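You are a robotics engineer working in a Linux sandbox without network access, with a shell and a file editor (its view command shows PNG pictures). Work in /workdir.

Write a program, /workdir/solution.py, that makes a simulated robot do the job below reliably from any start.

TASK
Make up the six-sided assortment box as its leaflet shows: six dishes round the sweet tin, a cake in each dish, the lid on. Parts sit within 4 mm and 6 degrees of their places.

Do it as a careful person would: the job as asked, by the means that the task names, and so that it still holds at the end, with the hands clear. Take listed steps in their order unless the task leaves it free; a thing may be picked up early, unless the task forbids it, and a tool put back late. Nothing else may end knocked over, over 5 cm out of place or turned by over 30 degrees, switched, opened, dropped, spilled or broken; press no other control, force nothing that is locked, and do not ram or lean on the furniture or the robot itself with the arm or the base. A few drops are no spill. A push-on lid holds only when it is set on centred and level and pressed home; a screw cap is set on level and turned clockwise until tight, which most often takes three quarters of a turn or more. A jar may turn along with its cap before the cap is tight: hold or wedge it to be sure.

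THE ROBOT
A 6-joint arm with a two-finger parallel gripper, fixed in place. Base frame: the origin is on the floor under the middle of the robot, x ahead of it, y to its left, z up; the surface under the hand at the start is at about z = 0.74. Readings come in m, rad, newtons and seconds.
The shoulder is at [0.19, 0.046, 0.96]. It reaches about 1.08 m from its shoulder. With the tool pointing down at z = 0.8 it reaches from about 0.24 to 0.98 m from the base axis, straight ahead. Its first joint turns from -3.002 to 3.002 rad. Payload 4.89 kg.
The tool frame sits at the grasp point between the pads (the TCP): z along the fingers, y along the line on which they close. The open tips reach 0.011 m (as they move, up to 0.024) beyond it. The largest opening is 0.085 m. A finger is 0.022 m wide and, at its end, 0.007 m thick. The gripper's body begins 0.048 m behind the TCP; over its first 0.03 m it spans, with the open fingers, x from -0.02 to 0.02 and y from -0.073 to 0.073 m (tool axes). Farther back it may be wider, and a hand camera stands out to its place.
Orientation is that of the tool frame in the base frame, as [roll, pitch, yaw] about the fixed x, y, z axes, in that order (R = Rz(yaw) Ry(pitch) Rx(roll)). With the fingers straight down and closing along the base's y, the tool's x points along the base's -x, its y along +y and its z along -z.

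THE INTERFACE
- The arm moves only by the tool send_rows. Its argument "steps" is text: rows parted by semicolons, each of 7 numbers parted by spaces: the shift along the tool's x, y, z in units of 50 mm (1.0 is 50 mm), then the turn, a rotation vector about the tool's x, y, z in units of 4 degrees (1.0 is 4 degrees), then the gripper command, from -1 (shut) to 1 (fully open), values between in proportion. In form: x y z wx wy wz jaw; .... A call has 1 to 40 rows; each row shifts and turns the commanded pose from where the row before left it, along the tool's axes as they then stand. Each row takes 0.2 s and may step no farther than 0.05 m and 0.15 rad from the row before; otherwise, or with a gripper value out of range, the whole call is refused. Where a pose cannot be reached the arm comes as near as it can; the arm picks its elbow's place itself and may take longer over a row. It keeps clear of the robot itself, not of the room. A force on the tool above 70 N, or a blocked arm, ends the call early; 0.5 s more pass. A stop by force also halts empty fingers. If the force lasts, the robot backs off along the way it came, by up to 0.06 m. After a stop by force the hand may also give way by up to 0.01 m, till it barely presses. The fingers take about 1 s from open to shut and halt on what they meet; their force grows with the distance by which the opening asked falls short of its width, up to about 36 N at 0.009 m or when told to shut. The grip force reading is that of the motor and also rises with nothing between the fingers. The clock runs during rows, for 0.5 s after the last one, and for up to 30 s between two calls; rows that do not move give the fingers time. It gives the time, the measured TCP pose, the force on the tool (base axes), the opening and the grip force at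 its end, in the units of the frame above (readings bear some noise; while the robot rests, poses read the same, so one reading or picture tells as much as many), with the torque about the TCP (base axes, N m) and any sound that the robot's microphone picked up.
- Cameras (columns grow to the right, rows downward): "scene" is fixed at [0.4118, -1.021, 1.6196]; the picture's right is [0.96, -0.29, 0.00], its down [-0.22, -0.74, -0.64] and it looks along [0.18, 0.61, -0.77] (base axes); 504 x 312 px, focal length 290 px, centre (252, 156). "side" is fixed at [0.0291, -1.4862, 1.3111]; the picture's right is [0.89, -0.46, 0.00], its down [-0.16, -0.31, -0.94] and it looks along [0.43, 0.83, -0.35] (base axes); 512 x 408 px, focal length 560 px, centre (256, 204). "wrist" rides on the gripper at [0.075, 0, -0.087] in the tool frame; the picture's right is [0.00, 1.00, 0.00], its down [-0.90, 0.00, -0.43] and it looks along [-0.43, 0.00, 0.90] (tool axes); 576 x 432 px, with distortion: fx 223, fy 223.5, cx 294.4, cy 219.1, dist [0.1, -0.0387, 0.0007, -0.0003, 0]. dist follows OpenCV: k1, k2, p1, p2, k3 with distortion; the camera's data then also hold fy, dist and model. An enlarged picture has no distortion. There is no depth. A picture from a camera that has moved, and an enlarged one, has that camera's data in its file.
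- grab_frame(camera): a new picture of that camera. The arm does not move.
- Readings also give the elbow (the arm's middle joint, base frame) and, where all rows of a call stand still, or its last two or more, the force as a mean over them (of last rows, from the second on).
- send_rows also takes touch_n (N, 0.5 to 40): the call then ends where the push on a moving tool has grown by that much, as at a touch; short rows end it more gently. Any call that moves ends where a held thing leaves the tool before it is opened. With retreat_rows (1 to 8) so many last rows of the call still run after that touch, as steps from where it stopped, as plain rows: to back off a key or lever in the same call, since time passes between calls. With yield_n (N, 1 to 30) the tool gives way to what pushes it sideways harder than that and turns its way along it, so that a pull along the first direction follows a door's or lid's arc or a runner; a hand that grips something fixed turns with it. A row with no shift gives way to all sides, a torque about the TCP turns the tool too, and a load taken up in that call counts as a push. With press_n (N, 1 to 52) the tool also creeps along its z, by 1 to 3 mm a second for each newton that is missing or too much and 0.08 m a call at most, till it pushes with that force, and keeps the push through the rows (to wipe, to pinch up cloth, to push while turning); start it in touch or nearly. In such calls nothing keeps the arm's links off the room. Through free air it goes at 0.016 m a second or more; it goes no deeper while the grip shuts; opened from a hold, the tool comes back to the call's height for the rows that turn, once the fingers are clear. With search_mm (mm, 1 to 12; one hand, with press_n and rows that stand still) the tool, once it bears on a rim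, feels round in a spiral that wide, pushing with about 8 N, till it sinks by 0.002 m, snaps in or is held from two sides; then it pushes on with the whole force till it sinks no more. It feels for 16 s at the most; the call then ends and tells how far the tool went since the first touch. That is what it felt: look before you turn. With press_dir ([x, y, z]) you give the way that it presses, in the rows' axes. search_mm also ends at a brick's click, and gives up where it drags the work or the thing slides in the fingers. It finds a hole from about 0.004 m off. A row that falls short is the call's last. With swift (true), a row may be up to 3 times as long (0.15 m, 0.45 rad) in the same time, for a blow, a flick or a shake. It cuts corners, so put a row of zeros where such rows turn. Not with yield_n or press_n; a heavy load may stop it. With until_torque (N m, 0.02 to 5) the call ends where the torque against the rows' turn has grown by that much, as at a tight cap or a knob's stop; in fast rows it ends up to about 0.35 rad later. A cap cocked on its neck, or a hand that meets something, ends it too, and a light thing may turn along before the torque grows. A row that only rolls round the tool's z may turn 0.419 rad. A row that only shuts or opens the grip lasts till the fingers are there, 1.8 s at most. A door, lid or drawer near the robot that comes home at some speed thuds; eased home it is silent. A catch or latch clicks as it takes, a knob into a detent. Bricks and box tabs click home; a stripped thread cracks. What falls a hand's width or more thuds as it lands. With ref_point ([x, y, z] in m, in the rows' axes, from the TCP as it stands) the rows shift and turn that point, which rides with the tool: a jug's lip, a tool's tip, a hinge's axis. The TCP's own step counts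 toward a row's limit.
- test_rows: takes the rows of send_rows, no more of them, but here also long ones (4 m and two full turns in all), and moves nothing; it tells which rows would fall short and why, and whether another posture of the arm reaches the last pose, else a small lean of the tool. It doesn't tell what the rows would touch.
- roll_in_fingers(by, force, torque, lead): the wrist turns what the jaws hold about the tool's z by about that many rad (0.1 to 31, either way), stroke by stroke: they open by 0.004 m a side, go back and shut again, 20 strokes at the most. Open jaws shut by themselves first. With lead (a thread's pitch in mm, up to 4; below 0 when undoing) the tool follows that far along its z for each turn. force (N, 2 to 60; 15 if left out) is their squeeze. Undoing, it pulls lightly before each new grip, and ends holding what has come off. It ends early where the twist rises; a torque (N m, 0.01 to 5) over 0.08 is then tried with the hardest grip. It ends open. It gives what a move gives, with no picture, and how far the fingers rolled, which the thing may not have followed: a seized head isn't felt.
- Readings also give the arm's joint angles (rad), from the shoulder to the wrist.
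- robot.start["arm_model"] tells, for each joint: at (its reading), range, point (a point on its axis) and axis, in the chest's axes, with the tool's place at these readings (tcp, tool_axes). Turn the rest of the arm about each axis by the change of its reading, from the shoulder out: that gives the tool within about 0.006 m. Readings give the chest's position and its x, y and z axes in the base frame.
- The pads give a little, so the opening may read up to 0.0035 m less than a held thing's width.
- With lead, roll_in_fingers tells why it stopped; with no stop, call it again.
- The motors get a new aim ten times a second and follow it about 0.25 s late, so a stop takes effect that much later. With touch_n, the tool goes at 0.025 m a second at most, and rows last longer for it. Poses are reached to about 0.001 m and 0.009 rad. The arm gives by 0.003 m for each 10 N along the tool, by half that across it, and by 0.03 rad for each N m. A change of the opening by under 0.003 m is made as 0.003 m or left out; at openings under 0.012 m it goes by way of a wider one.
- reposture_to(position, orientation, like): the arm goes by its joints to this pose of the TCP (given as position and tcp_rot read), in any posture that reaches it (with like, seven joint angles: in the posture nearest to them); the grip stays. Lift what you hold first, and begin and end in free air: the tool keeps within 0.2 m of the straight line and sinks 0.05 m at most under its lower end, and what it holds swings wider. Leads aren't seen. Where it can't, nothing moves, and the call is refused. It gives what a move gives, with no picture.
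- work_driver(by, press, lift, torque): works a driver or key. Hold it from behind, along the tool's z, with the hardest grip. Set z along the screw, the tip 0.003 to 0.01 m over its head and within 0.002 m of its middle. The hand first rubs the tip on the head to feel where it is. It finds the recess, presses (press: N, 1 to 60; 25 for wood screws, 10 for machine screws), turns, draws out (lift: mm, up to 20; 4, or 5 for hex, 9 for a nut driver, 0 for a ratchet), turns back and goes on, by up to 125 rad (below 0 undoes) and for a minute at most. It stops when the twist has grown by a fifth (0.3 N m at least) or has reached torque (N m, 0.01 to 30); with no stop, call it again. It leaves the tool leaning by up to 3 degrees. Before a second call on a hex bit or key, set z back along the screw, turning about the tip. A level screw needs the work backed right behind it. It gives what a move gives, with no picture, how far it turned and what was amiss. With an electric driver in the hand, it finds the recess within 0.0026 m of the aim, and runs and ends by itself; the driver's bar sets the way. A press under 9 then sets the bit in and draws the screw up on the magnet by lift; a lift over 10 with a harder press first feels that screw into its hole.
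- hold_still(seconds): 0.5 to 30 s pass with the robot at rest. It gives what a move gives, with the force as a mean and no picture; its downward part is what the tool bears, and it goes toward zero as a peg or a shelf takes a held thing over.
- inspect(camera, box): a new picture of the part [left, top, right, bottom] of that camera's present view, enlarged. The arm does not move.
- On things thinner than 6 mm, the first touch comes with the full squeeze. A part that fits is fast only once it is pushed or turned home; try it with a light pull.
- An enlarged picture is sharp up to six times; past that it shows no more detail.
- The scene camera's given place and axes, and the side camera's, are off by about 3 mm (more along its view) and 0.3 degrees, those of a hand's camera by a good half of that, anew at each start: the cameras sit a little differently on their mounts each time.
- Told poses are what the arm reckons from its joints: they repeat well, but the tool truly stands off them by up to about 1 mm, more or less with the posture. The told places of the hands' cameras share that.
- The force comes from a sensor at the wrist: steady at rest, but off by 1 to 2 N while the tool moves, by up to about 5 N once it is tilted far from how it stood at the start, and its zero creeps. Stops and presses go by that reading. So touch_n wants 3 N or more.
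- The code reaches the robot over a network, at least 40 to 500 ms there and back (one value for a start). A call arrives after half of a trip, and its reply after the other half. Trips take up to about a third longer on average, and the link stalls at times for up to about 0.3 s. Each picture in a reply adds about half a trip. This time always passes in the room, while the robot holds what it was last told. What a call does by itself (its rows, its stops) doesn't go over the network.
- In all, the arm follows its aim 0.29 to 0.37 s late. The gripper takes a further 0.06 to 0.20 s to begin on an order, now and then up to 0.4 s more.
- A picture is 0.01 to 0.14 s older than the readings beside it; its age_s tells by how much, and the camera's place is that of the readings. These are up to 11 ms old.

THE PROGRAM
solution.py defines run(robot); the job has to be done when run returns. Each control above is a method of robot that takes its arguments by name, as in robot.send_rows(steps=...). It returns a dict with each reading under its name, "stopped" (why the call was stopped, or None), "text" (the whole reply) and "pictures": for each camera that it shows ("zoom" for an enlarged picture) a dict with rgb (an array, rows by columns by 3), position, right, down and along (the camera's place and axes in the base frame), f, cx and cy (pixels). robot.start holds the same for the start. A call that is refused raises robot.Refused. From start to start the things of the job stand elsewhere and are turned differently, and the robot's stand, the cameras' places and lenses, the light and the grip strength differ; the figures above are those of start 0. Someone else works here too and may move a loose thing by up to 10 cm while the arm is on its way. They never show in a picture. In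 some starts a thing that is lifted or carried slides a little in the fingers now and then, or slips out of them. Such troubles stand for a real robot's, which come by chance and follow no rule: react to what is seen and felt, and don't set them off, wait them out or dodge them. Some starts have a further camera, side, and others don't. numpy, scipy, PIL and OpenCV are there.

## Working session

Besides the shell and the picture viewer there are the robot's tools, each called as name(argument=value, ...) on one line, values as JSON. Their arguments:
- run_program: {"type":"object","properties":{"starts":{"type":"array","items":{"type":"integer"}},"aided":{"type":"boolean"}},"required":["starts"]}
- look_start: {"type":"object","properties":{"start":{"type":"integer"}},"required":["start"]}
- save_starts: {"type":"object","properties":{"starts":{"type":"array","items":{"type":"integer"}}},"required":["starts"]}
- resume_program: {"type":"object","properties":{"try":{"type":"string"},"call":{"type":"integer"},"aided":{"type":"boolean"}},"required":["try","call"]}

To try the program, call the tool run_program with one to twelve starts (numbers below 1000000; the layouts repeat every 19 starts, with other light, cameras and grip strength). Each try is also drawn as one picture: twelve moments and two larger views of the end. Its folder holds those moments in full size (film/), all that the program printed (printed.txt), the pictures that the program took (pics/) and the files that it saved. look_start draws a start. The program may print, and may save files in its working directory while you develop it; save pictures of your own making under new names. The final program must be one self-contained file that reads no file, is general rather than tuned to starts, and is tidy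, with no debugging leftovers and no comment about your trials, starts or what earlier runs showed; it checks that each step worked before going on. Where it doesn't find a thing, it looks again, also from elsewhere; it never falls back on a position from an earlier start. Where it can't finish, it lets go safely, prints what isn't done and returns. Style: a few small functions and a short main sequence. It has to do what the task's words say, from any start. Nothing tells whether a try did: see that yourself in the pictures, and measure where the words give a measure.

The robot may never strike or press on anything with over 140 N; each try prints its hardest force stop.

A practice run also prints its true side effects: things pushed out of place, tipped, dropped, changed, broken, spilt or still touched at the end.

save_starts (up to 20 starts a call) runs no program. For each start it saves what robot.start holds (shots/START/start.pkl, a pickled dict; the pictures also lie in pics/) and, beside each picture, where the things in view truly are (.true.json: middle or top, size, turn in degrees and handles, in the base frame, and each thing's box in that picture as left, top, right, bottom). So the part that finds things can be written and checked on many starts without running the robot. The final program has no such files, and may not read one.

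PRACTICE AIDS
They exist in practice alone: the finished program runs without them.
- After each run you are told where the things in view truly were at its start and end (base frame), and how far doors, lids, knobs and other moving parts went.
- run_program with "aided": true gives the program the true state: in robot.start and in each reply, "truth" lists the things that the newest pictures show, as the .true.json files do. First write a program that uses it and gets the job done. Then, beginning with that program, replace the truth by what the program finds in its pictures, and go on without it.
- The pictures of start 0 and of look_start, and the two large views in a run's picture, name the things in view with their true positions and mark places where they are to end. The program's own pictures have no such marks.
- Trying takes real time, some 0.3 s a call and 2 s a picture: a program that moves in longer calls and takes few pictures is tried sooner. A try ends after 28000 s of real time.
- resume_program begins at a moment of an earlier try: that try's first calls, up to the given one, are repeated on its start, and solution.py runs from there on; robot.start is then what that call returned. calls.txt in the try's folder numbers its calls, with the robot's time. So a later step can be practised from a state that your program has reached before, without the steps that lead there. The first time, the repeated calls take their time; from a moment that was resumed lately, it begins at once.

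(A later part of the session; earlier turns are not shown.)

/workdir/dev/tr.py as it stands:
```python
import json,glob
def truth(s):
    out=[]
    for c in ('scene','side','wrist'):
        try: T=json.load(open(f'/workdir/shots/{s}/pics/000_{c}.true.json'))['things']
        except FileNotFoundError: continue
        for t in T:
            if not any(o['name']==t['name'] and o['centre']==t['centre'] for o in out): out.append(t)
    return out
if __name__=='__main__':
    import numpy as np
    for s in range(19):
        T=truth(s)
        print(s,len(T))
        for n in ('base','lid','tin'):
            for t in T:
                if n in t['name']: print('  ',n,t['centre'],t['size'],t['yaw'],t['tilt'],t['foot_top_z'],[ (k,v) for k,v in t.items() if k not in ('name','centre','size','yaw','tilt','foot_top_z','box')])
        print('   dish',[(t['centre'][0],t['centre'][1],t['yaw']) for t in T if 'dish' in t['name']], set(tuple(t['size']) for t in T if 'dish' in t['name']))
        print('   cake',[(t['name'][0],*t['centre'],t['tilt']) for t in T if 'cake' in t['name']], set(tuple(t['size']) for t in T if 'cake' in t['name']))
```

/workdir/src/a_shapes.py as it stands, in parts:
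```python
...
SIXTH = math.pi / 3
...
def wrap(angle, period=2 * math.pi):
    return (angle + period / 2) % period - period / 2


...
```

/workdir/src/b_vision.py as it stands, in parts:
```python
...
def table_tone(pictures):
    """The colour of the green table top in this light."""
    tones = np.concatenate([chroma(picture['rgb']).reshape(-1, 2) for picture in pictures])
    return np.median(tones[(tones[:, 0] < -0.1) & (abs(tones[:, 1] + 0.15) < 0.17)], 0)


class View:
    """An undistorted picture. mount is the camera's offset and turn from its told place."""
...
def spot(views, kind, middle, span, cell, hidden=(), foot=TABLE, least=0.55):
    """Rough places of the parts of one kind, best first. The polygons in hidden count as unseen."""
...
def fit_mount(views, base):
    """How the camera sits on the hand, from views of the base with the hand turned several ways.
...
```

```bash
cd /workdir && cat src/b_vision.py && cat dev/tv.py
```

```text
# ---------------------------------------------------------------- pictures

# Colours as (log red/green, log blue/green), counted from the table's own colour.
TONES = {'table': (0.0, 0.0), 'pale': (0.24, 0.02), 'grey': (0.19, 0.17), 'carton': (0.34, -0.16),
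         'red': (1.1, 0.08), 'lotus': (0.53, -0.56), 'mung': (0.06, -0.38), 'taro': (0.42, 0.42),
         'gold': (0.38, -0.92), 'veiled gold': (0.34, -0.42)}


def chroma(rgb):
    light = np.log(cv2.GaussianBlur(rgb.astype(np.float32), (0, 0), 0.8) + 12)
    return light[..., [0, 2]] - light[..., [1]]


def table_tone(pictures):
    """The colour of the green table top in this light."""
    tones = np.concatenate([chroma(picture['rgb']).reshape(-1, 2) for picture in pictures])
    return np.median(tones[(tones[:, 0] < -0.1) & (abs(tones[:, 1] + 0.15) < 0.17)], 0)


class View:
    """An undistorted picture. mount is the camera's offset and turn from its told place."""

    def __init__(self, picture, tone, mount):
        self.rgb = picture['rgb'].astype(np.float32)
        self.told = np.array(picture['position'])
        self.told_axes = Rotation.from_matrix(np.array([picture[k] for k in ('right', 'down', 'along')]).T).as_matrix()
        self.f, self.middle = picture['f'], np.array([picture['cx'], picture['cy']]) - 0.5
        self.remount(mount)
        offsets = (chroma(picture['rgb']) - tone)[..., None, :] - np.float32(list(TONES.values()))
        self.tone = (offsets ** 2).sum(-1).argmin(-1)
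        self.clear = self.clear_of_hand()

    def remount(self, mount):
        self.eye, self.axes = self.told + self.told_axes @ mount[:3], self.told_axes @ turn(mount[3:])

    def clear_of_hand(self):
        """1 where neither the black gripper nor a blank margin fills the picture."""
        rows = (np.arange(len(self.rgb))[:, None] - self.middle[1]) / self.f
        dark = (cv2.blur(self.rgb, (3, 3)).max(2) < 52) & (rows > 0.06)
        dark = cv2.morphologyEx(dark.astype(np.uint8), cv2.MORPH_OPEN, np.ones((5, 5), np.uint8))
        dark = cv2.dilate(dark, np.ones((2 * round(0.035 * self.f) + 1,) * 2, np.uint8))
        return np.float32((dark == 0) & self.rgb.any(2))

    def pixels(self, points):
        local = (points - self.eye) @ self.axes
        return self.middle + self.f * local[..., :2] / np.maximum(local[..., 2:], 1e-3)

    def mask(self, tones):
        return np.float32(np.isin(self.tone, [list(TONES).index(tone) for tone in tones]))


def sample(image, pixels):
    flat = np.float32(np.clip(pixels, -9, 9999)).reshape(len(pixels), -1, 2)
    return cv2.remap(image, flat, None, cv2.INTER_LINEAR).reshape(pixels.shape[:-1])


def level_grid(middle, span, cell, z):
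    """Points of a square map at the height z; rows run along y, columns along x."""
    steps = np.arange(-round(span / cell), round(span / cell) + 1) * cell
    x, y = np.meshgrid(middle[0] + steps, middle[1] + steps)
    return np.stack([x, y, np.full_like(x, z)], -1)


def tone_maps(views, tones, grid):
    """For each view: where the grid shows one of the tones, and where it shows at all."""
    pixels = [view.pixels(grid) for view in views]
    seen = np.array([sample(view.clear, at) > 0.9 for view, at in zip(views, pixels)], np.float32)
    return np.array([sample(view.mask(tones), at) for view, at in zip(views, pixels)]) * seen, seen


def spot(views, kind, middle, span, cell, hidden=(), foot=TABLE, least=0.55):
    """Rough places of the parts of one kind, best first. The polygons in hidden count as unseen."""
    shape = SHAPES[kind]
    grid = level_grid(middle, span, cell, foot + shape.face)
    hits, seen = tone_maps(views, shape.tones, grid)
    share, seen = hits.sum(0) / np.maximum(seen.sum(0), 1), seen.max(0)
    for polygon in hidden:
        seen[outside(polygon, grid) < 0.002] = 0
    size = np.linalg.norm(shape.outline, axis=1).max()
    patch = level_grid((0, 0), size + 0.012, cell, 0)
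    yaws = np.arange(0, shape.period, math.radians(6)) if len(shape.outline) <= 6 else [0.0]

    def mean_in(region):
        kernel = np.float32(region) / region.sum()
        total, cover = (cv2.filter2D(m, -1, kernel, borderType=cv2.BORDER_CONSTANT) for m in (share * seen, seen))
        return total / np.maximum(cover, 0.4)

    best, best_yaw = np.full(share.shape, -1.0), np.zeros(share.shape)
    for yaw in yaws:
        depth = outside(shape.outline @ turn(UP * yaw).T, patch)
        score = mean_in(depth < 0) - mean_in((depth > 0) & (depth < 0.008))
        best_yaw[score > best], best = yaw, np.maximum(best, score)
    found = []
    while best.max() > least:
        at = np.unravel_index(best.argmax(), best.shape)
        found.append(Thing.upright(kind, [*grid[at][:2], foot], best_yaw[at]))
        best[np.linalg.norm(grid - grid[at], axis=-1) < 0.9 * size] = -1
    return found


def tall_things(views, parts):
    """Outline and top of the cartons and the leaflet: whatever is wide, not table and not a part."""
    cell = 0.005
    grid = level_grid((0.4, 0), 1.1, cell, TABLE + 0.004)
    table, seen = tone_maps(views, ('table',), grid)
    covered = (table.max(0) < 0.5) & (seen.max(0) > 0)
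    for part in parts:
        covered &= outside(part.outline, grid) > (0.004 if part.kind != 'lid' else -1)
    wide = cv2.morphologyEx(np.uint8(covered), cv2.MORPH_OPEN, cv2.getStructuringElement(cv2.MORPH_ELLIPSE, (15, 15)))
    wide = (cv2.dilate(wide, np.ones((5, 5), np.uint8)) > 0) & covered
    found = []
    for tone, height in (('carton', 0.095), ('pale', 0.27)):
        hits = tone_maps(views, (tone,), grid)[0].sum(0) / np.maximum(seen.sum(0), 1)
        core = cv2.morphologyEx(np.uint8(wide & (cv2.blur(hits, (7, 7)) > 0.4)), cv2.MORPH_OPEN, np.ones((7, 7), np.uint8))
        count, labels = cv2.connectedComponents(np.uint8((cv2.dilate(core, np.ones((15, 15), np.uint8)) > 0) & wide))
        for label in range(1, count):
            if (core[labels == label]).sum() * cell ** 2 > 0.008:
                hull = cv2.approxPolyDP(cv2.convexHull(np.float32(grid[labels == label][:, :2])), 0.004, True)[:, 0]
                found.append((np.c_[hull, np.zeros(len(hull))], TABLE + height))
    return found


# ---------------------------------------------------------------- edge fitting

Trace = namedtuple('Trace', 'point pixel across scale shown')


def trace(view, thing, reach):
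    """Looks across each piece of the part's edges, this far to both sides, for the edge in the picture."""
    edges = thing.shape.edges
    rays = edges.point - thing.R.T @ (view.eye - thing.p)
    slant = (rays * edges.outward[:, None]).sum(-1) / np.maximum(-rays[..., 2], 1e-3)
    point = edges.point[np.arange(len(rays)), slant.argmax(1)]
    at = view.pixels(thing.place(point))
    along = view.pixels(thing.place(point + edges.stretch / 2)) - view.pixels(thing.place(point - edges.stretch / 2))
    out = (view.pixels(thing.place(point + edges.outward * 1e-3)) - at) * 1e3
    across = along[:, ::-1] * [1, -1] / np.linalg.norm(along, axis=1)[:, None]
    across *= np.sign((across * out).sum(1))[:, None]
    scale = (across * out).sum(1)                                   # pixels to a metre
    limit = np.maximum(reach * scale, 1.5)[:, None]
    steps = np.arange(-4 * round(limit.max().clip(2, 60) + 2), 4 * round(limit.max().clip(2, 60) + 2) + 1) / 4
    pixels = (at[:, None, None] + across[:, None, None] * steps[:, None, None]
              + along[:, None, None] * np.linspace(-0.45, 0.45, 11)[:, None])
    near = abs(steps) <= limit
    shown = ((sample(view.clear, pixels).min(2) > 0.9) | (abs(steps) > limit + 2)).all(1)
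    fall = -4 * gaussian_filter1d(sample(view.rgb @ thing.shape.channel, pixels).mean(2), 3.5, axis=1, order=1)
    peaks = near & (fall >= np.roll(fall, 1, 1)) & (fall > np.roll(fall, -1, 1)) & (fall > 2.5)
    best = (peaks * np.sqrt(abs(fall)) * (1 - 0.3 * (steps / limit) ** 2)).argmax(1)
    good = shown & peaks.any(1)
    return Trace(point[good], (at + across * steps[best][:, None])[good], across[good], scale[good], shown.sum())


def misfit(view, thing, found):
    """Distances in millimetres from the traced edges to the part's."""
    return 1e3 * ((view.pixels(thing.place(found.point)) - found.pixel) * found.across).sum(1) / found.scale


def fit(view, guess, spread, reaches=(0.004, 0.002, 0.001), snug=0.7):
    """Moves the part onto its edges in the picture; spread says how sure each of the six figures of
    the guess is. Returns the part and the share of its visible edges that lie within snug mm."""
    change = np.zeros(6)
    for reach in reaches:
        found = trace(view, guess.nudged(change * spread), reach)
        for _ in range(6):
            errors = misfit(view, guess.nudged(change * spread), found)
            slopes = np.array([misfit(view, guess.nudged((change + step) * spread), found) - errors
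                               for step in np.eye(6) * 0.01]).T * 100
            weighted = slopes.T * 2 / (1 + (errors / (250 * reach)) ** 2)
            change -= np.linalg.solve(weighted @ slopes + np.eye(6), weighted @ errors + change)
    thing = guess.nudged(change * spread)
    fitting = (abs(misfit(view, thing, found)) < snug).sum()
    return thing, fitting / max(found.shown, 0.3 * len(thing.shape.edges.point))


def fit_mount(views, base):
    """How the camera sits on the hand, from views of the base with the hand turned several ways.
    Returns that, the base, and the typical misfit in millimetres."""
    spread = np.array([2, 2, 4, 3, 3, 3, 20, 20, 0.01, 0.01, 0.01, 100]) * 1e-3

    def settle(change):
        for view in views:
            view.remount((change * spread)[:6])
        return base.nudged((change * spread)[6:])

    def errors(change):
        thing = settle(change)
        return np.concatenate([misfit(view, thing, found) for view, found in zip(views, traces)] + [0.3 * change])

    change = np.zeros(12)
    for reach in (0.009, 0.004, 0.002, 0.001):
        thing = settle(change)
        traces = [trace(view, thing, reach) for view in views]
        change = least_squares(errors, change, loss='soft_l1', f_scale=200 * reach).x
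    thing = settle(change)
    worst = max(np.median(abs(misfit(view, thing, found))) if len(found.point) > max(8, found.shown / 2) else 9
                for view, found in zip(views, traces))
    return (change * spread)[:6], thing, worst


def pattern_yaw(view, cake):
    """The way in which one of the six dots on a cake's top points."""
    light = cv2.GaussianBlur(view.rgb.mean(2), (0, 0), 0.8)
    relief = np.hypot(cv2.Sobel(light, -1, 1, 0), cv2.Sobel(light, -1, 0, 1))
    ring = bearing(np.arange(16) * math.pi / 8)
    yaws = np.radians(np.arange(60))
    dots = (0.0124 * bearing(yaws[:, None] + np.arange(6) * SIXTH))[:, :, None] + 0.004 * ring
    middles = level_grid(cake.place(UP * 0.030), 0.003, 0.0005, cake.p[2] + 0.030).reshape(-1, 1, 1, 1, 3)
    score = np.sqrt(sample(relief, view.pixels(middles + dots))).mean((2, 3))
    return yaws[score.max(0).argmax()]


def lid_yaw(view, knob):
    """The turn at which the clear lid's faint edges show best round its knob."""
    yaws = np.radians(np.arange(0, 60, 2))
    fitting = []
    for yaw in yaws:
        found = trace(view, Thing.upright('lid', knob.p, yaw), 0.0015)
        fitting.append(len(found.point) / max(found.shown, 12))
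    return yaws[np.argmax(fitting)]
import sys,glob,pickle,time
sys.path.insert(0,'dev')
exec(open('src/a_shapes.py').read()+open('src/b_vision.py').read())
from tr import truth
np.set_printoptions(precision=1,suppress=True,linewidth=200)
KN={'base':'base','dish':'dish','tin':'tin','knob':'lid','lotus':'lotus','mung':'mung','taro':'taro'}
maps=[]
for f in sorted(glob.glob('runs/00[67]*/log.pkl')):
    L=pickle.load(open(f,'rb')); s=int(f.split('start')[1].split('/')[0]); T=truth(s)
    t0=time.time()
    tone=table_tone([e['pic'] for e in L[:5]]); V=[View(e['pic'],tone,np.zeros(6)) for e in L[:5]]
    parts=[]; msg=''
    for k,n in KN.items():
        F=spot(V,k,(0.55,0),0.95,0.004 if k in('base','dish') else 0.003); tt=[t for t in T if n in t['name']]
        e=[min(apart(x.p,t['centre']) for t in tt)*1e3 for x in F]
        msg+=f' {k} {len(F)}/{len(tt)} {np.round(e).astype(int).tolist()}'
        parts+=[x for x,d in zip(F,e) if d<15]
    tall=tall_things(V,parts)
    print(s,msg,round(time.time()-t0,1))
    g=level_grid((0.55,0),0.95,0.005,TABLE); im=np.zeros(g.shape); w=np.zeros(g.shape[:2])
    for v in V:
        px=np.float32(np.clip(v.pixels(g),-9,9999)); c=sample(v.clear,px); im+=cv2.remap(v.rgb,px,None,1)*c[...,None]; w+=c
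    im=np.uint8(im/np.maximum(w,1e-3)[...,None]); P=lambda o:np.int32((o[:,:2]-g[0,0,:2])/0.005)
    for x in parts: cv2.polylines(im,[P(x.outline)],True,(0,0,255))
    for o,h in tall: cv2.polylines(im,[P(o)],True,(255,255,0) if h<0.9 else (255,0,255))
    maps.append(im[::-1,80:350])
maps.append(maps[0]*0)
cv2.imwrite('dev/z.png',np.vstack([np.hstack(maps[:6]),np.hstack(maps[6:12])])[...,::-1])
```

```bash
cd /workdir && cat dev/collect_lib.py && cat dev/collect.py && cat dev/show.py && cat dev/tr.py
```

```text
import math, pickle
from collections import namedtuple
import numpy as np, cv2
from scipy.spatial.transform import Rotation
TABLE=0.74
Pose=namedtuple('Pose','p heading lean')
CAMERA=np.array([0.075,-0.0012,-0.0875])
def turn(v): return Rotation.from_rotvec(v).as_matrix()
def wrap(a,period=2*math.pi): return (a+period/2)%period-period/2
def axes(pose): return turn([0,0,pose.heading])@turn([0,-pose.lean,0])@np.diag([-1.,1,-1])
def arm_state(pose):
    R=axes(pose); w=pose.p-0.242*R[:,2]-[0.06,0,0.96]
    r=math.hypot(w[0],w[1]); q1=math.atan2(w[1],w[0])-math.asin(min(1,0.134/r))
    n=np.array([-math.sin(q1),math.cos(q1),0]); a=np.cross(R[:,2],n); a/=np.linalg.norm(a)
    e=w-0.1*a-0.134*n
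    q6=math.atan2(R[:,1]@np.cross(R[:,2],np.cross(a,R[:,2])),R[:,1]@np.cross(a,R[:,2]))
    q6+=2*math.pi*round((q1-pose.heading-q6)/(2*math.pi))
    return np.linalg.norm(e),q1,q6
def reachable(pose):
    d,q1,q6=arm_state(pose); return 0.25<d<0.805 and abs(q6)<2.95
class Arm:
    def __init__(s,robot):
        s.robot=robot; s.now=robot.start; s.gap=0.085; s.log=[]
        s.aim_p,s.aim_R=s.p,s.R
        s.pose=Pose(s.p,math.atan2(-s.R[1,0],-s.R[0,0]),0.0)
    p=property(lambda s:np.array(s.now['position'],float))
    R=property(lambda s:Rotation.from_euler('xyz',s.now['tcp_rot']).as_matrix())
    def go(s,goal,step=0.045,hold=1,**kw):
        a=s.pose; n=max(1,math.ceil(np.linalg.norm(goal.p-a.p)/step),math.ceil(math.hypot(goal.heading-a.heading,goal.lean-a.lean)/0.135))
        rows=[]
        for t in list(np.arange(1,n+1)/n)+[1]*hold:
            q=Pose(*(u+(v-u)*t for u,v in zip(a,goal))); R=axes(q)
            rows.append([*(s.aim_R.T@(q.p-s.aim_p)/0.05),*(Rotation.from_matrix(s.aim_R.T@R).as_rotvec(degrees=True)/4),s.gap/0.0425-1])
            s.aim_p,s.aim_R=q.p,R
        for k in range(0,len(rows),40):
            s.now=s.robot.send_rows(steps='; '.join(' '.join('%.5f'%v for v in r) for r in rows[k:k+40]),**kw)
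            if s.now['stopped']: print('STOP',s.now['stopped']); s.aim_p,s.aim_R=s.p,s.R; goal=goal._replace(p=s.p); break
        s.pose=goal
        print('go',np.round(goal.p,3),round(goal.heading,2),round(goal.lean,2),'err',np.round((s.p-goal.p)*1e3,1),np.round(Rotation.from_matrix(s.R@axes(goal).T).as_rotvec()*1e3,0),'q',np.round(arm_state(goal),3),s.now['joint angles'][0],s.now['joint angles'][6],s.now['t'])
    def snap(s,tag,X=None,rad=None,cam='wrist',box=None,**info):
        if X is not None:
            R=s.R; v=R.T@(np.array(X)-s.p)-CAMERA
            g=np.array([[a,b,0] for a in(-rad,rad) for b in(-rad,rad)])*0.9+v
            z=g@[-0.43,0,0.903]; x=g[:,1]/z; y=g@[-0.903,0,-0.43]/z; r2=np.minimum(x*x+y*y,2); k=1+0.1*r2-0.0387*r2*r2
            u,w=294.4+223*x*k,219.1+223*y*k
            box=[max(0,u.min()),max(0,w.min()),min(576,u.max()),min(432,w.max())]
        box=box or [0,0,576,432]
        r=s.robot.inspect(camera=cam,box=[int(v) for v in box])
        s.log.append(dict(tag=tag,pic=r['pictures']['zoom'],p=s.p,R=s.R,gap=s.now['finger_gap'],**info))
def overhead(X,h,near):
    best=None
    for lean in (0,-.15,.15,-.3,.3,-.45,.45,-.6,.6):
        for hd in near+np.arange(-24,25)*np.pi/12:
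            R=axes(Pose(None,hd,lean)); pose=Pose(np.array([X[0],X[1],TABLE+h])-R@CAMERA,hd,lean)
            c=abs(lean)*6+abs(hd-near)+(3 if lean>0 else 0)
            if lean<=0.16 and reachable(pose) and (best is None or c<best[0]): best=(c,pose)
import math, pickle
from collections import namedtuple
import numpy as np, cv2
from scipy.spatial.transform import Rotation
TABLE=0.74
Pose=namedtuple('Pose','p heading lean')
CAMERA=np.array([0.075,-0.0012,-0.0875])
def turn(v): return Rotation.from_rotvec(v).as_matrix()
def wrap(a,period=2*math.pi): return (a+period/2)%period-period/2
def axes(pose): return turn([0,0,pose.heading])@turn([0,-pose.lean,0])@np.diag([-1.,1,-1])
def arm_state(pose):
    R=axes(pose); w=pose.p-0.242*R[:,2]-[0.06,0,0.96]
    r=math.hypot(w[0],w[1]); q1=math.atan2(w[1],w[0])-math.asin(min(1,0.134/r))
    n=np.array([-math.sin(q1),math.cos(q1),0]); a=np.cross(R[:,2],n); a/=np.linalg.norm(a)
    e=w-0.1*a-0.134*n
    q6=math.atan2(R[:,1]@np.cross(R[:,2],np.cross(a,R[:,2])),R[:,1]@np.cross(a,R[:,2]))
    q6+=2*math.pi*round((q1-pose.heading-q6)/(2*math.pi))
    return np.linalg.norm(e),q1,q6
def reachable(pose):
    d,q1,q6=arm_state(pose); return 0.25<d<0.805 and abs(q6)<2.95
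class Arm:
    def __init__(s,robot):
        s.robot=robot; s.now=robot.start; s.gap=0.085; s.log=[]
        s.aim_p,s.aim_R=s.p,s.R
        s.pose=Pose(s.p,math.atan2(-s.R[1,0],-s.R[0,0]),0.0)
    p=property(lambda s:np.array(s.now['position'],float))
    R=property(lambda s:Rotation.from_euler('xyz',s.now['tcp_rot']).as_matrix())
    def go(s,goal,step=0.045,hold=1,**kw):
        a=s.pose; n=max(1,math.ceil(np.linalg.norm(goal.p-a.p)/step),math.ceil(math.hypot(goal.heading-a.heading,goal.lean-a.lean)/0.135))
        rows=[]
        for t in list(np.arange(1,n+1)/n)+[1]*hold:
            q=Pose(*(u+(v-u)*t for u,v in zip(a,goal))); R=axes(q)
            rows.append([*(s.aim_R.T@(q.p-s.aim_p)/0.05),*(Rotation.from_matrix(s.aim_R.T@R).as_rotvec(degrees=True)/4),s.gap/0.0425-1])
            s.aim_p,s.aim_R=q.p,R
        for k in range(0,len(rows),40):
            s.now=s.robot.send_rows(steps='; '.join(' '.join('%.5f'%v for v in r) for r in rows[k:k+40]),**kw)
            if s.now['stopped']: print('STOP',s.now['stopped']); s.aim_p,s.aim_R=s.p,s.R; goal=goal._replace(p=s.p); break
        s.pose=goal
        0 and print('go',np.round(goal.p,3),round(goal.heading,2),round(goal.lean,2),'err',np.round((s.p-goal.p)*1e3,1),np.round(Rotation.from_matrix(s.R@axes(goal).T).as_rotvec()*1e3,0),'q',np.round(arm_state(goal),3),s.now['joint angles'][0],s.now['joint angles'][6],s.now['t'])
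    def snap(s,tag,X=None,rad=None,cam='wrist',box=None,**info):
        if X is not None:
            R=s.R; v=R.T@(np.array(X)-s.p)-CAMERA
            g=np.array([[a,b,0] for a in(-rad,rad) for b in(-rad,rad)])*0.9+v
            z=g@[-0.43,0,0.903]; x=g[:,1]/z; y=g@[-0.903,0,-0.43]/z; r2=np.minimum(x*x+y*y,2); k=1+0.1*r2-0.0387*r2*r2
            u,w=294.4+223*x*k,219.1+223*y*k
            box=[max(0,u.min()),max(0,w.min()),min(576,u.max()),min(432,w.max())]
        box=box or [0,0,576,432]
        r=s.robot.inspect(camera=cam,box=[int(v) for v in box])
        s.log.append(dict(tag=tag,pic=r['pictures']['zoom'],p=s.p,R=s.R,gap=s.now['finger_gap'],**info))
def overhead(X,h,near):
    best=None
    for lean in (0,-.15,.15,-.3,.3,-.45,.45,-.6,.6):
        for hd in near+np.arange(-24,25)*np.pi/12:
            R=axes(Pose(None,hd,lean)); pose=Pose(np.array([X[0],X[1],TABLE+h])-R@CAMERA,hd,lean)
            c=abs(lean)*6+abs(hd-near)+(3 if lean>0 else 0)
            if lean<=0.16 and reachable(pose) and (best is None or c<best[0]): best=(c,pose)
def run(robot):
    a=Arm(robot); T=list(robot.start['truth'])
    def things(n): return [t for t in T if n in t['name']]
    try:
        b=np.array(things('base')[0]['centre']); az=math.atan2(b[1],b[0]-0.06)
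        a.go(Pose(np.array([a.p[0],a.p[1],1.10]),a.pose.heading,0))
        for d in (-0.42,-0.14,0.14,0.42,0.70):
            h=az+d+math.pi/2
            a.go(Pose(np.array([0.06+0.68*math.cos(az+d),0.68*math.sin(az+d),1.12]),h,-0.15)); a.snap('survey')
        for hd,z in ((1.9,0.97),(0,0.97),(-1.9,0.97),(-1.9,0.86),(0,0.86)):
            a.go(Pose(np.array([b[0],b[1],z]),az+hd,0)); a.snap('base',b,0.17)
        def close(tag,t,h,rad):
            X=np.array(t['centre']); pose=overhead(X,h,math.atan2(X[1],X[0]-0.06)+1.2*(1 if X[1]<b[1] else -1))
            if pose is None: print('none',tag); return
            if np.hypot(*(pose.p[:2]-[.06,0]))>0.8 or np.hypot(*(a.p[:2]-[.06,0]))>0.8:
                a.go(a.pose._replace(p=np.r_[a.pose.p[:2]*0.8,0.98]),hold=0); a.go(pose._replace(p=np.r_[pose.p[:2]*0.8,0.98]),hold=0)
            a.go(pose); a.snap(tag,X,rad,truth=t)
        close('lid',things('lid')[0],0.30,0.18); a.snap('knob',np.array(things('lid')[0]['centre'])+[0,0,.03],0.05,truth=things('lid')[0])
        close('tin',things('tin')[0],0.24,0.07)
        C=sorted(things('cake'),key=lambda t:-t['tilt']); C=[t for t in C if 'board' not in t['name']]
        for n in ('lotus','mung','taro'): close('cake',[t for t in C if n in t['name']][0],0.2,0.06)
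        D=sorted(things('dish'),key=lambda t:np.hypot(*t['centre'][:2]))
        close('dish',D[2],0.23,0.12); close('dish',D[-1],0.23,0.12)
        if 'side' in robot.start['pictures'] and abs(b[0]-0.763)<0.002:
            c=robot.start['pictures']['side']; P=np.array([b[0]-0.15,b[1],0.87]); v=P+[0,0,0.07]-c['position']; z=v@c['along']
            u,w,h=c['cx']+c['f']*(v@c['right'])/z,c['cy']+c['f']*(v@c['down'])/z,c['f']*0.15/z
            a.go(a.pose._replace(p=np.r_[a.pose.p[:2]*0.8,0.98]),hold=0)
            for hd,g in ((0,0.085),(math.pi/2,0.085),(math.pi/2,0.02)):
                a.gap=g; a.go(Pose(P,wrap(math.atan2(v[1],v[0])-math.pi/2+hd),0),hold=6); a.snap('hand',cam='side',box=[max(0,u-h),max(0,w-h),u+h,w+h])
    finally: pickle.dump(a.log,open('log.pkl','wb'))
import pickle,sys,numpy as np,cv2
L=pickle.load(open(sys.argv[1]+'/log.pkl','rb'))
idx=[int(v) for v in sys.argv[2].split(',')]
nc=int(sys.argv[3]) if len(sys.argv)>3 else 3
ims=[]
for i in idx:
    im=cv2.resize(L[i]['pic']['rgb'],(576,432)).copy(); cv2.putText(im,f"{i} {L[i]['tag']}",(5,20),0,.6,(255,255,0),2); ims.append(im)
while len(ims)%nc: ims.append(ims[0]*0)
cv2.imwrite('/workdir/dev/z.png',np.vstack([np.hstack(ims[k:k+nc]) for k in range(0,len(ims),nc)])[...,::-1])
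print(len(L))
import json,glob
def truth(s):
    out=[]
    for c in ('scene','side','wrist'):
        try: T=json.load(open(f'/workdir/shots/{s}/pics/000_{c}.true.json'))['things']
        except FileNotFoundError: continue
        for t in T:
            if not any(o['name']==t['name'] and o['centre']==t['centre'] for o in out): out.append(t)
    return out
if __name__=='__main__':
    import numpy as np
    for s in range(19):
        T=truth(s)
        print(s,len(T))
        for n in ('base','lid','tin'):
            for t in T:
                if n in t['name']: print('  ',n,t['centre'],t['size'],t['yaw'],t['tilt'],t['foot_top_z'],[ (k,v) for k,v in t.items() if k not in ('name','centre','size','yaw','tilt','foot_top_z','box')])
        print('   dish',[(t['centre'][0],t['centre'][1],t['yaw']) for t in T if 'dish' in t['name']], set(tuple(t['size']) for t in T if 'dish' in t['name']))
        print('   cake',[(t['name'][0],*t['centre'],t['tilt']) for t in T if 'cake' in t['name']], set(tuple(t['size']) for t in T if 'cake' in t['name']))
```

View /workdir/start0/pics/000_scene.png

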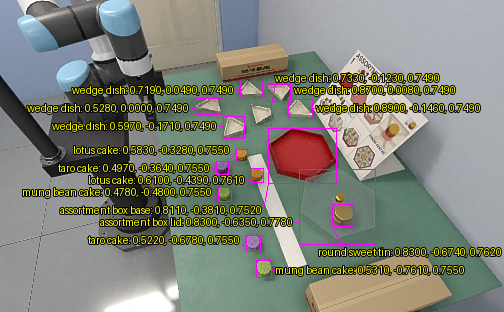

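```bash
cd /workdir && python dev/tv.py 2>&1 | tail -12; nproc; python - <<'E'
import sys; sys.path.insert(0,'dev')
from tr import truth
for t in truth(0): print(t)
E
```

```text
0  base 1/1 [1] dish 10/6 [602, 1, 1, 2, 2, 4, 3, 622, 215, 570] tin 1/1 [486] knob 1/1 [2] lotus 2/2 [3, 4] mung 2/2 [3, 2] taro 2/2 [3, 1] 4.0
1  base 1/1 [1] dish 9/6 [2, 2, 1, 4, 2, 14, 635, 519, 274] tin 2/1 [3, 423] knob 1/1 [1] lotus 2/2 [1, 2] mung 2/2 [1, 1] taro 2/2 [1, 2] 4.0
10  base 1/1 [3] dish 10/6 [2, 4, 13, 4, 7, 486, 13, 624, 464, 262] tin 1/1 [3] knob 1/1 [504] lotus 2/2 [5, 9] mung 2/2 [2, 2] taro 2/2 [5, 5] 4.0
11  base 1/1 [1] dish 12/6 [918, 3, 643, 4, 3, 3, 2, 1, 492, 782, 762, 621] tin 1/1 [3] knob 0/1 [] lotus 2/2 [5, 4] mung 2/2 [2, 4] taro 2/2 [1, 3] 4.2
13  base 1/1 [3] dish 6/6 [2, 3, 3, 3, 3, 1] tin 1/1 [2] knob 0/1 [] lotus 2/2 [7, 8] mung 2/2 [2, 6] taro 2/2 [4, 10] 4.3
16  base 1/1 [3] dish 10/6 [345, 623, 4, 2, 13, 4, 13, 13, 618, 609] tin 2/1 [4, 520] knob 1/1 [4] lotus 2/2 [2, 6] mung 2/2 [3, 5] taro 2/2 [3, 5] 4.3
18  base 1/1 [2] dish 12/6 [616, 3, 5, 4, 2, 4, 4, 793, 717, 312, 240, 571] tin 1/1 [488] knob 1/1 [2] lotus 2/2 [2, 2] mung 2/2 [1, 3] taro 2/2 [5, 4] 4.3
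3  base 1/1 [1] dish 9/6 [9, 519, 9, 11, 5, 374, 12, 249, 201] tin 1/1 [2] knob 0/1 [] lotus 2/2 [4, 4] mung 2/2 [1, 1] taro 2/2 [2, 4] 4.3
6  base 1/1 [2] dish 8/6 [629, 2, 2, 2, 1, 9, 2, 624] tin 2/1 [2, 593] knob 0/1 [] lotus 2/2 [3, 2] mung 2/2 [1, 2] taro 2/2 [1, 4] 4.2
7  base 1/1 [1] dish 14/6 [1, 521, 3, 2, 483, 1, 915, 627, 2, 449, 1, 238, 554, 421] tin 1/1 [6] knob 1/1 [4] lotus 3/2 [1, 1, 777] mung 2/2 [1, 4] taro 2/2 [3, 2] 4.4
8  base 1/1 [2] dish 9/6 [1, 2, 4, 4, 4, 8, 148, 502, 542] tin 2/1 [0, 509] knob 1/1 [2] lotus 2/2 [1, 4] mung 2/2 [3, 4] taro 2/2 [2, 4] 4.3
2
{'name': 'assortment box base', 'centre': [0.811, -0.381, 0.752], 'size': [0.273, 0.236, 0.025], 'yaw': -94.0, 'tilt': 0, 'foot_top_z': [0.74, 0.765], 'box': [268, 128, 336, 183]}
{'name': 'wedge dish', 'centre': [0.597, -0.171, 0.749], 'size': [0.123, 0.076, 0.019], 'yaw': 66.0, 'tilt': 0, 'foot_top_z': [0.74, 0.759], 'box': [223, 116, 244, 138]}
{'name': 'wedge dish', 'centre': [0.528, 0.0, 0.749], 'size': [0.123, 0.076, 0.019], 'yaw': 147.0, 'tilt': 0, 'foot_top_z': [0.74, 0.759], 'box': [195, 98, 221, 114]}
{'name': 'wedge dish', 'centre': [0.733, -0.123, 0.749], 'size': [0.123, 0.076, 0.019], 'yaw': 84.0, 'tilt': 0, 'foot_top_z': [0.74, 0.759], 'box': [251, 105, 271, 125]}
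{'name': 'wedge dish', 'centre': [0.719, 0.049, 0.749], 'size': [0.123, 0.076, 0.019], 'yaw': -70.0, 'tilt': 0, 'foot_top_z': [0.74, 0.759], 'box': [240, 81, 262, 97]}
{'name': 'wedge dish', 'centre': [0.89, -0.146, 0.749], 'size': [0.123, 0.076, 0.019], 'yaw': -79.0, 'tilt': 0, 'foot_top_z': [0.74, 0.759], 'box': [288, 99, 312, 117]}
{'name': 'wedge dish', 'centre': [0.87, 0.008, 0.749], 'size': [0.123, 0.076, 0.019], 'yaw': 106.0, 'tilt': 0, 'foot_top_z': [0.74, 0.759], 'box': [267, 84, 290, 101]}
{'name': 'lotus cake', 'centre': [0.583, -0.328, 0.755], 'size': [0.044, 0.044, 0.03], 'yaw': 160.0, 'tilt': 0, 'foot_top_z': [0.74, 0.77], 'box': [236, 149, 247, 161]}
{'name': 'mung bean cake', 'centre': [0.531, -0.761, 0.755], 'size': [0.044, 0.044, 0.03], 'yaw': -84.0, 'tilt': 0, 'foot_top_z': [0.74, 0.77], 'box': [256, 260, 271, 277]}
{'name': 'taro cake', 'centre': [0.497, -0.364, 0.755], 'size': [0.044, 0.044, 0.03], 'yaw': -162.0, 'tilt': 0, 'foot_top_z': [0.74, 0.77], 'box': [216, 161, 228, 174]}
{'name': 'lotus cake', 'centre': [0.61, -0.439, 0.761], 'size': [0.044, 0.044, 0.03], 'yaw': 158.0, 'tilt': 0, 'foot_top_z': [0.746, 0.776], 'box': [251, 168, 263, 182]}
{'name': 'mung bean cake', 'centre': [0.478, -0.48, 0.755], 'size': [0.044, 0.044, 0.03], 'yaw': -153.0, 'tilt': 0, 'foot_top_z': [0.74, 0.77], 'box': [218, 187, 231, 201]}
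{'name': 'taro cake', 'centre': [0.522, -0.678, 0.755], 'size': [0.044, 0.044, 0.03], 'yaw': -97.0, 'tilt': 0, 'foot_top_z': [0.74, 0.77], 'box': [246, 235, 260, 251]}
{'name': 'round sweet tin', 'centre': [0.83, -0.674, 0.762], 'size': [0.058, 0.058, 0.044], 'yaw': -88.0, 'tilt': 0, 'foot_top_z': [0.74, 0.784], 'box': [332, 204, 353, 226]}
{'name': 'assortment box lid', 'centre': [0.83, -0.635, 0.778], 'size': [0.267, 0.232, 0.076], 'yaw': -60.0, 'tilt': 0, 'foot_top_z': [0.74, 0.816], 'box': [299, 169, 375, 244]}
```

View /workdir/dev/z.png

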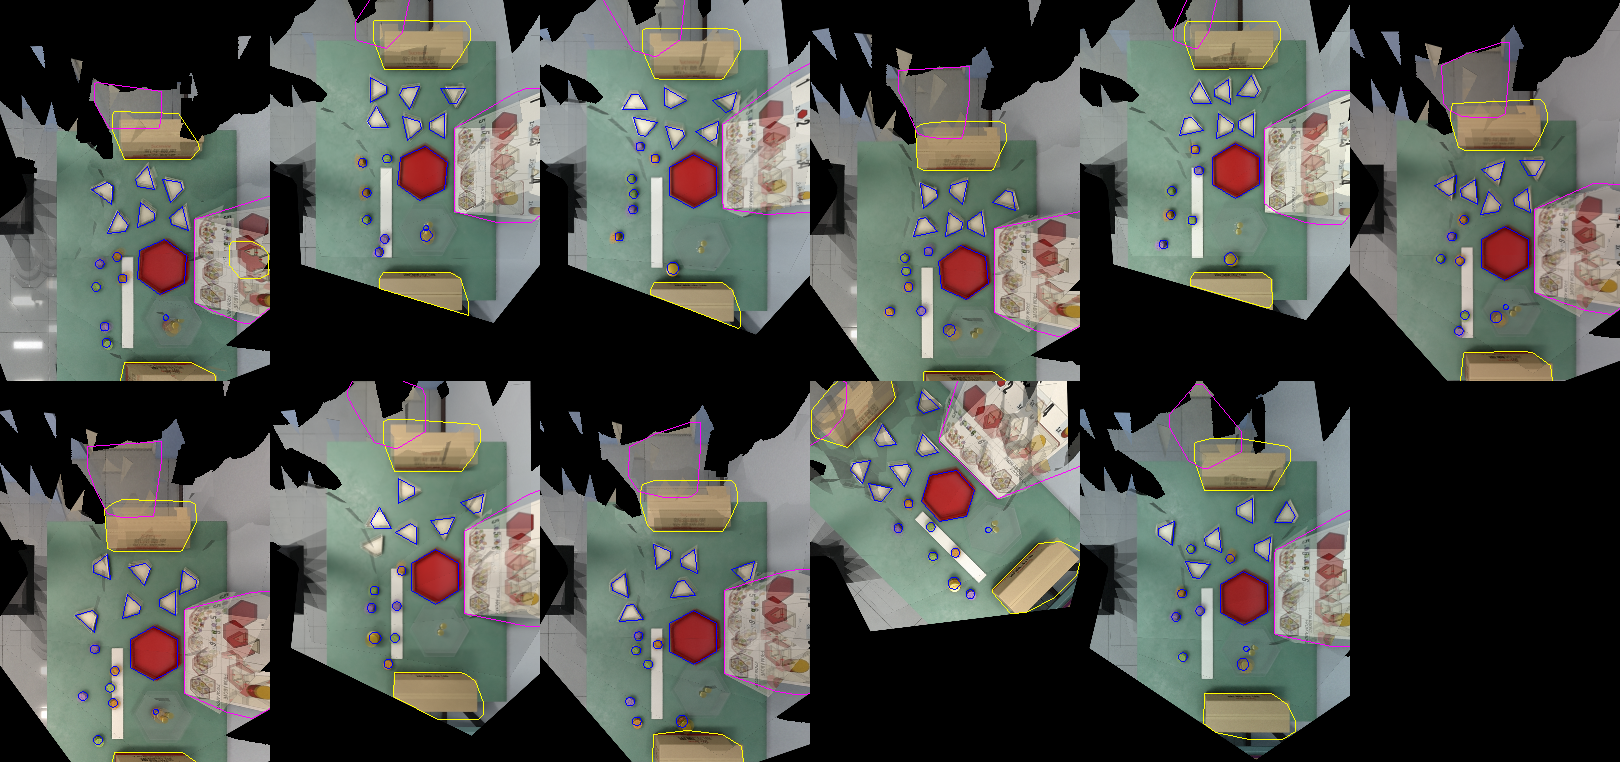

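```bash
cd /workdir && cat > dev/tf.py <<'E'
import sys,glob,pickle,time
sys.path.insert(0,'dev')
exec(open('src/a_shapes.py').read()+open('src/b_vision.py').read())
from tr import truth
np.set_printoptions(precision=1,suppress=True,linewidth=200)
out={}
for f in sorted(glob.glob('runs/00[67]*/log.pkl')):
    L=pickle.load(open(f,'rb')); s=int(f.split('start')[1].split('/')[0]); T=truth(s)
    tone=table_tone([e['pic'] for e in L[:5]]); V=[View(e['pic'],tone,np.zeros(6)) for e in L[:10]]
    b=spot(V[:5],'base',(0.55,0),0.95,0.004)[0]
    t0=time.time()
    m,b2,w=fit_mount(V[5:10],b)
    tb=[t for t in T if 'base' in t['name']][0]
    m3,b3,w3=fit_mount([V[5],V[7],V[8]],b)
    print(s,'mount',m*1e3,'base err',(b2.p[:2]-tb['centre'][:2])*1e3,round(math.degrees(wrap(b2.yaw-math.radians(tb['yaw']+30),SIXTH)),2),'worst',round(w,2),round(time.time()-t0,1),'| 3 views',(m3-m)*1e3,(b3.p-b2.p)[:2]*1e3)
    out[s]=(m,b2)
pickle.dump({s:(m,b.p,b.yaw) for s,(m,b) in out.items()},open('dev/mounts.pkl','wb'))
E
python dev/tf.py
```

```text
0 mount [ 0.9 -1.1  1.1  1.2  0.2 -0.2] base err [-0.1 -0.2] -0.13 worst 0.19 0.2 | 3 views [ 0.   0.1  0.1 -0.  -0.1  0.2] [-0.1  0. ]
1 mount [ 1.6 -1.3  2.1 -2.3 -2.5 -0.8] base err [-1.2 -0.1] -0.56 worst 0.13 0.1 | 3 views [-0.3  0.7  0.3  1.9  0.8  0.1] [-0.1 -0. ]
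10 mount [ 2.5 -2.1  3.   0.4 -0.6 -0.1] base err [-0.  -0.1] 0.03 worst 0.14 0.1 | 3 views [ 0.7  0.2 -0.1  0.6 -1.9 -1. ] [-0. -0.]
11 mount [ 0.1 -0.5 -0.7 -1.3  3.5  0.7] base err [-0.4  0.5] 0.47 worst 0.18 0.1 | 3 views [-0.7  0.1 -0.   0.1  1.7  0.5] [-0.1  0.2]
13 mount [ 2.8  1.1 -0.7  2.2 -2.1 -0.9] base err [0.3 0.5] 0.44 worst 0.14 0.1 | 3 views [ 0.9 -0.  -0.1 -0.1 -2.8 -0.4] [-0.  0.]
16 mount [ 2.4 -0.1  0.4  2.3 -3.  -0.8] base err [0.3 0.1] 0.37 worst 0.15 0.2 | 3 views [-0.5  0.4 -0.2  0.8  1.4 -0. ] [-0.1  0. ]
18 mount [ 0.5 -1.7  0.8 -0.2  1.3  0.2] base err [-0.1 -0.4] -0.01 worst 0.15 0.1 | 3 views [-0.2 -0.6 -0.1 -1.9  0.2  0.4] [0.  0.1]
3 mount [ 1.4 -0.8  1.8 -1.9 -1.  -1.3] base err [0.5 0.4] -0.49 worst 0.17 0.1 | 3 views [ 0.8 -0.5 -0.1 -1.7 -2.5  0.1] [-0.   0.1]
6 mount [ 0.2 -0.9  1.9 -1.9 -0.  -0.3] base err [0.3 0.2] -0.54 worst 0.18 0.1 | 3 views [-0.2  0.1 -0.2 -0.3  0.7  0.6] [-0.1 -0. ]
7 mount [ 1.6 -1.3  0.7 -4.4 -2.4 -1. ] base err [-1.   0.8] 0.13 worst 0.14 0.1 | 3 views [ 0.4  0.1 -0.   0.3 -0.9 -0.1] [ 0.1 -0. ]
8 mount [1.4 0.7 0.9 2.2 1.3 0.5] base err [-0.4 -0.1] 0.26 worst 0.14 0.1 | 3 views [-0.4 -0.3 -0.1 -0.8  1.   0.2] [-0.   0.1]
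```

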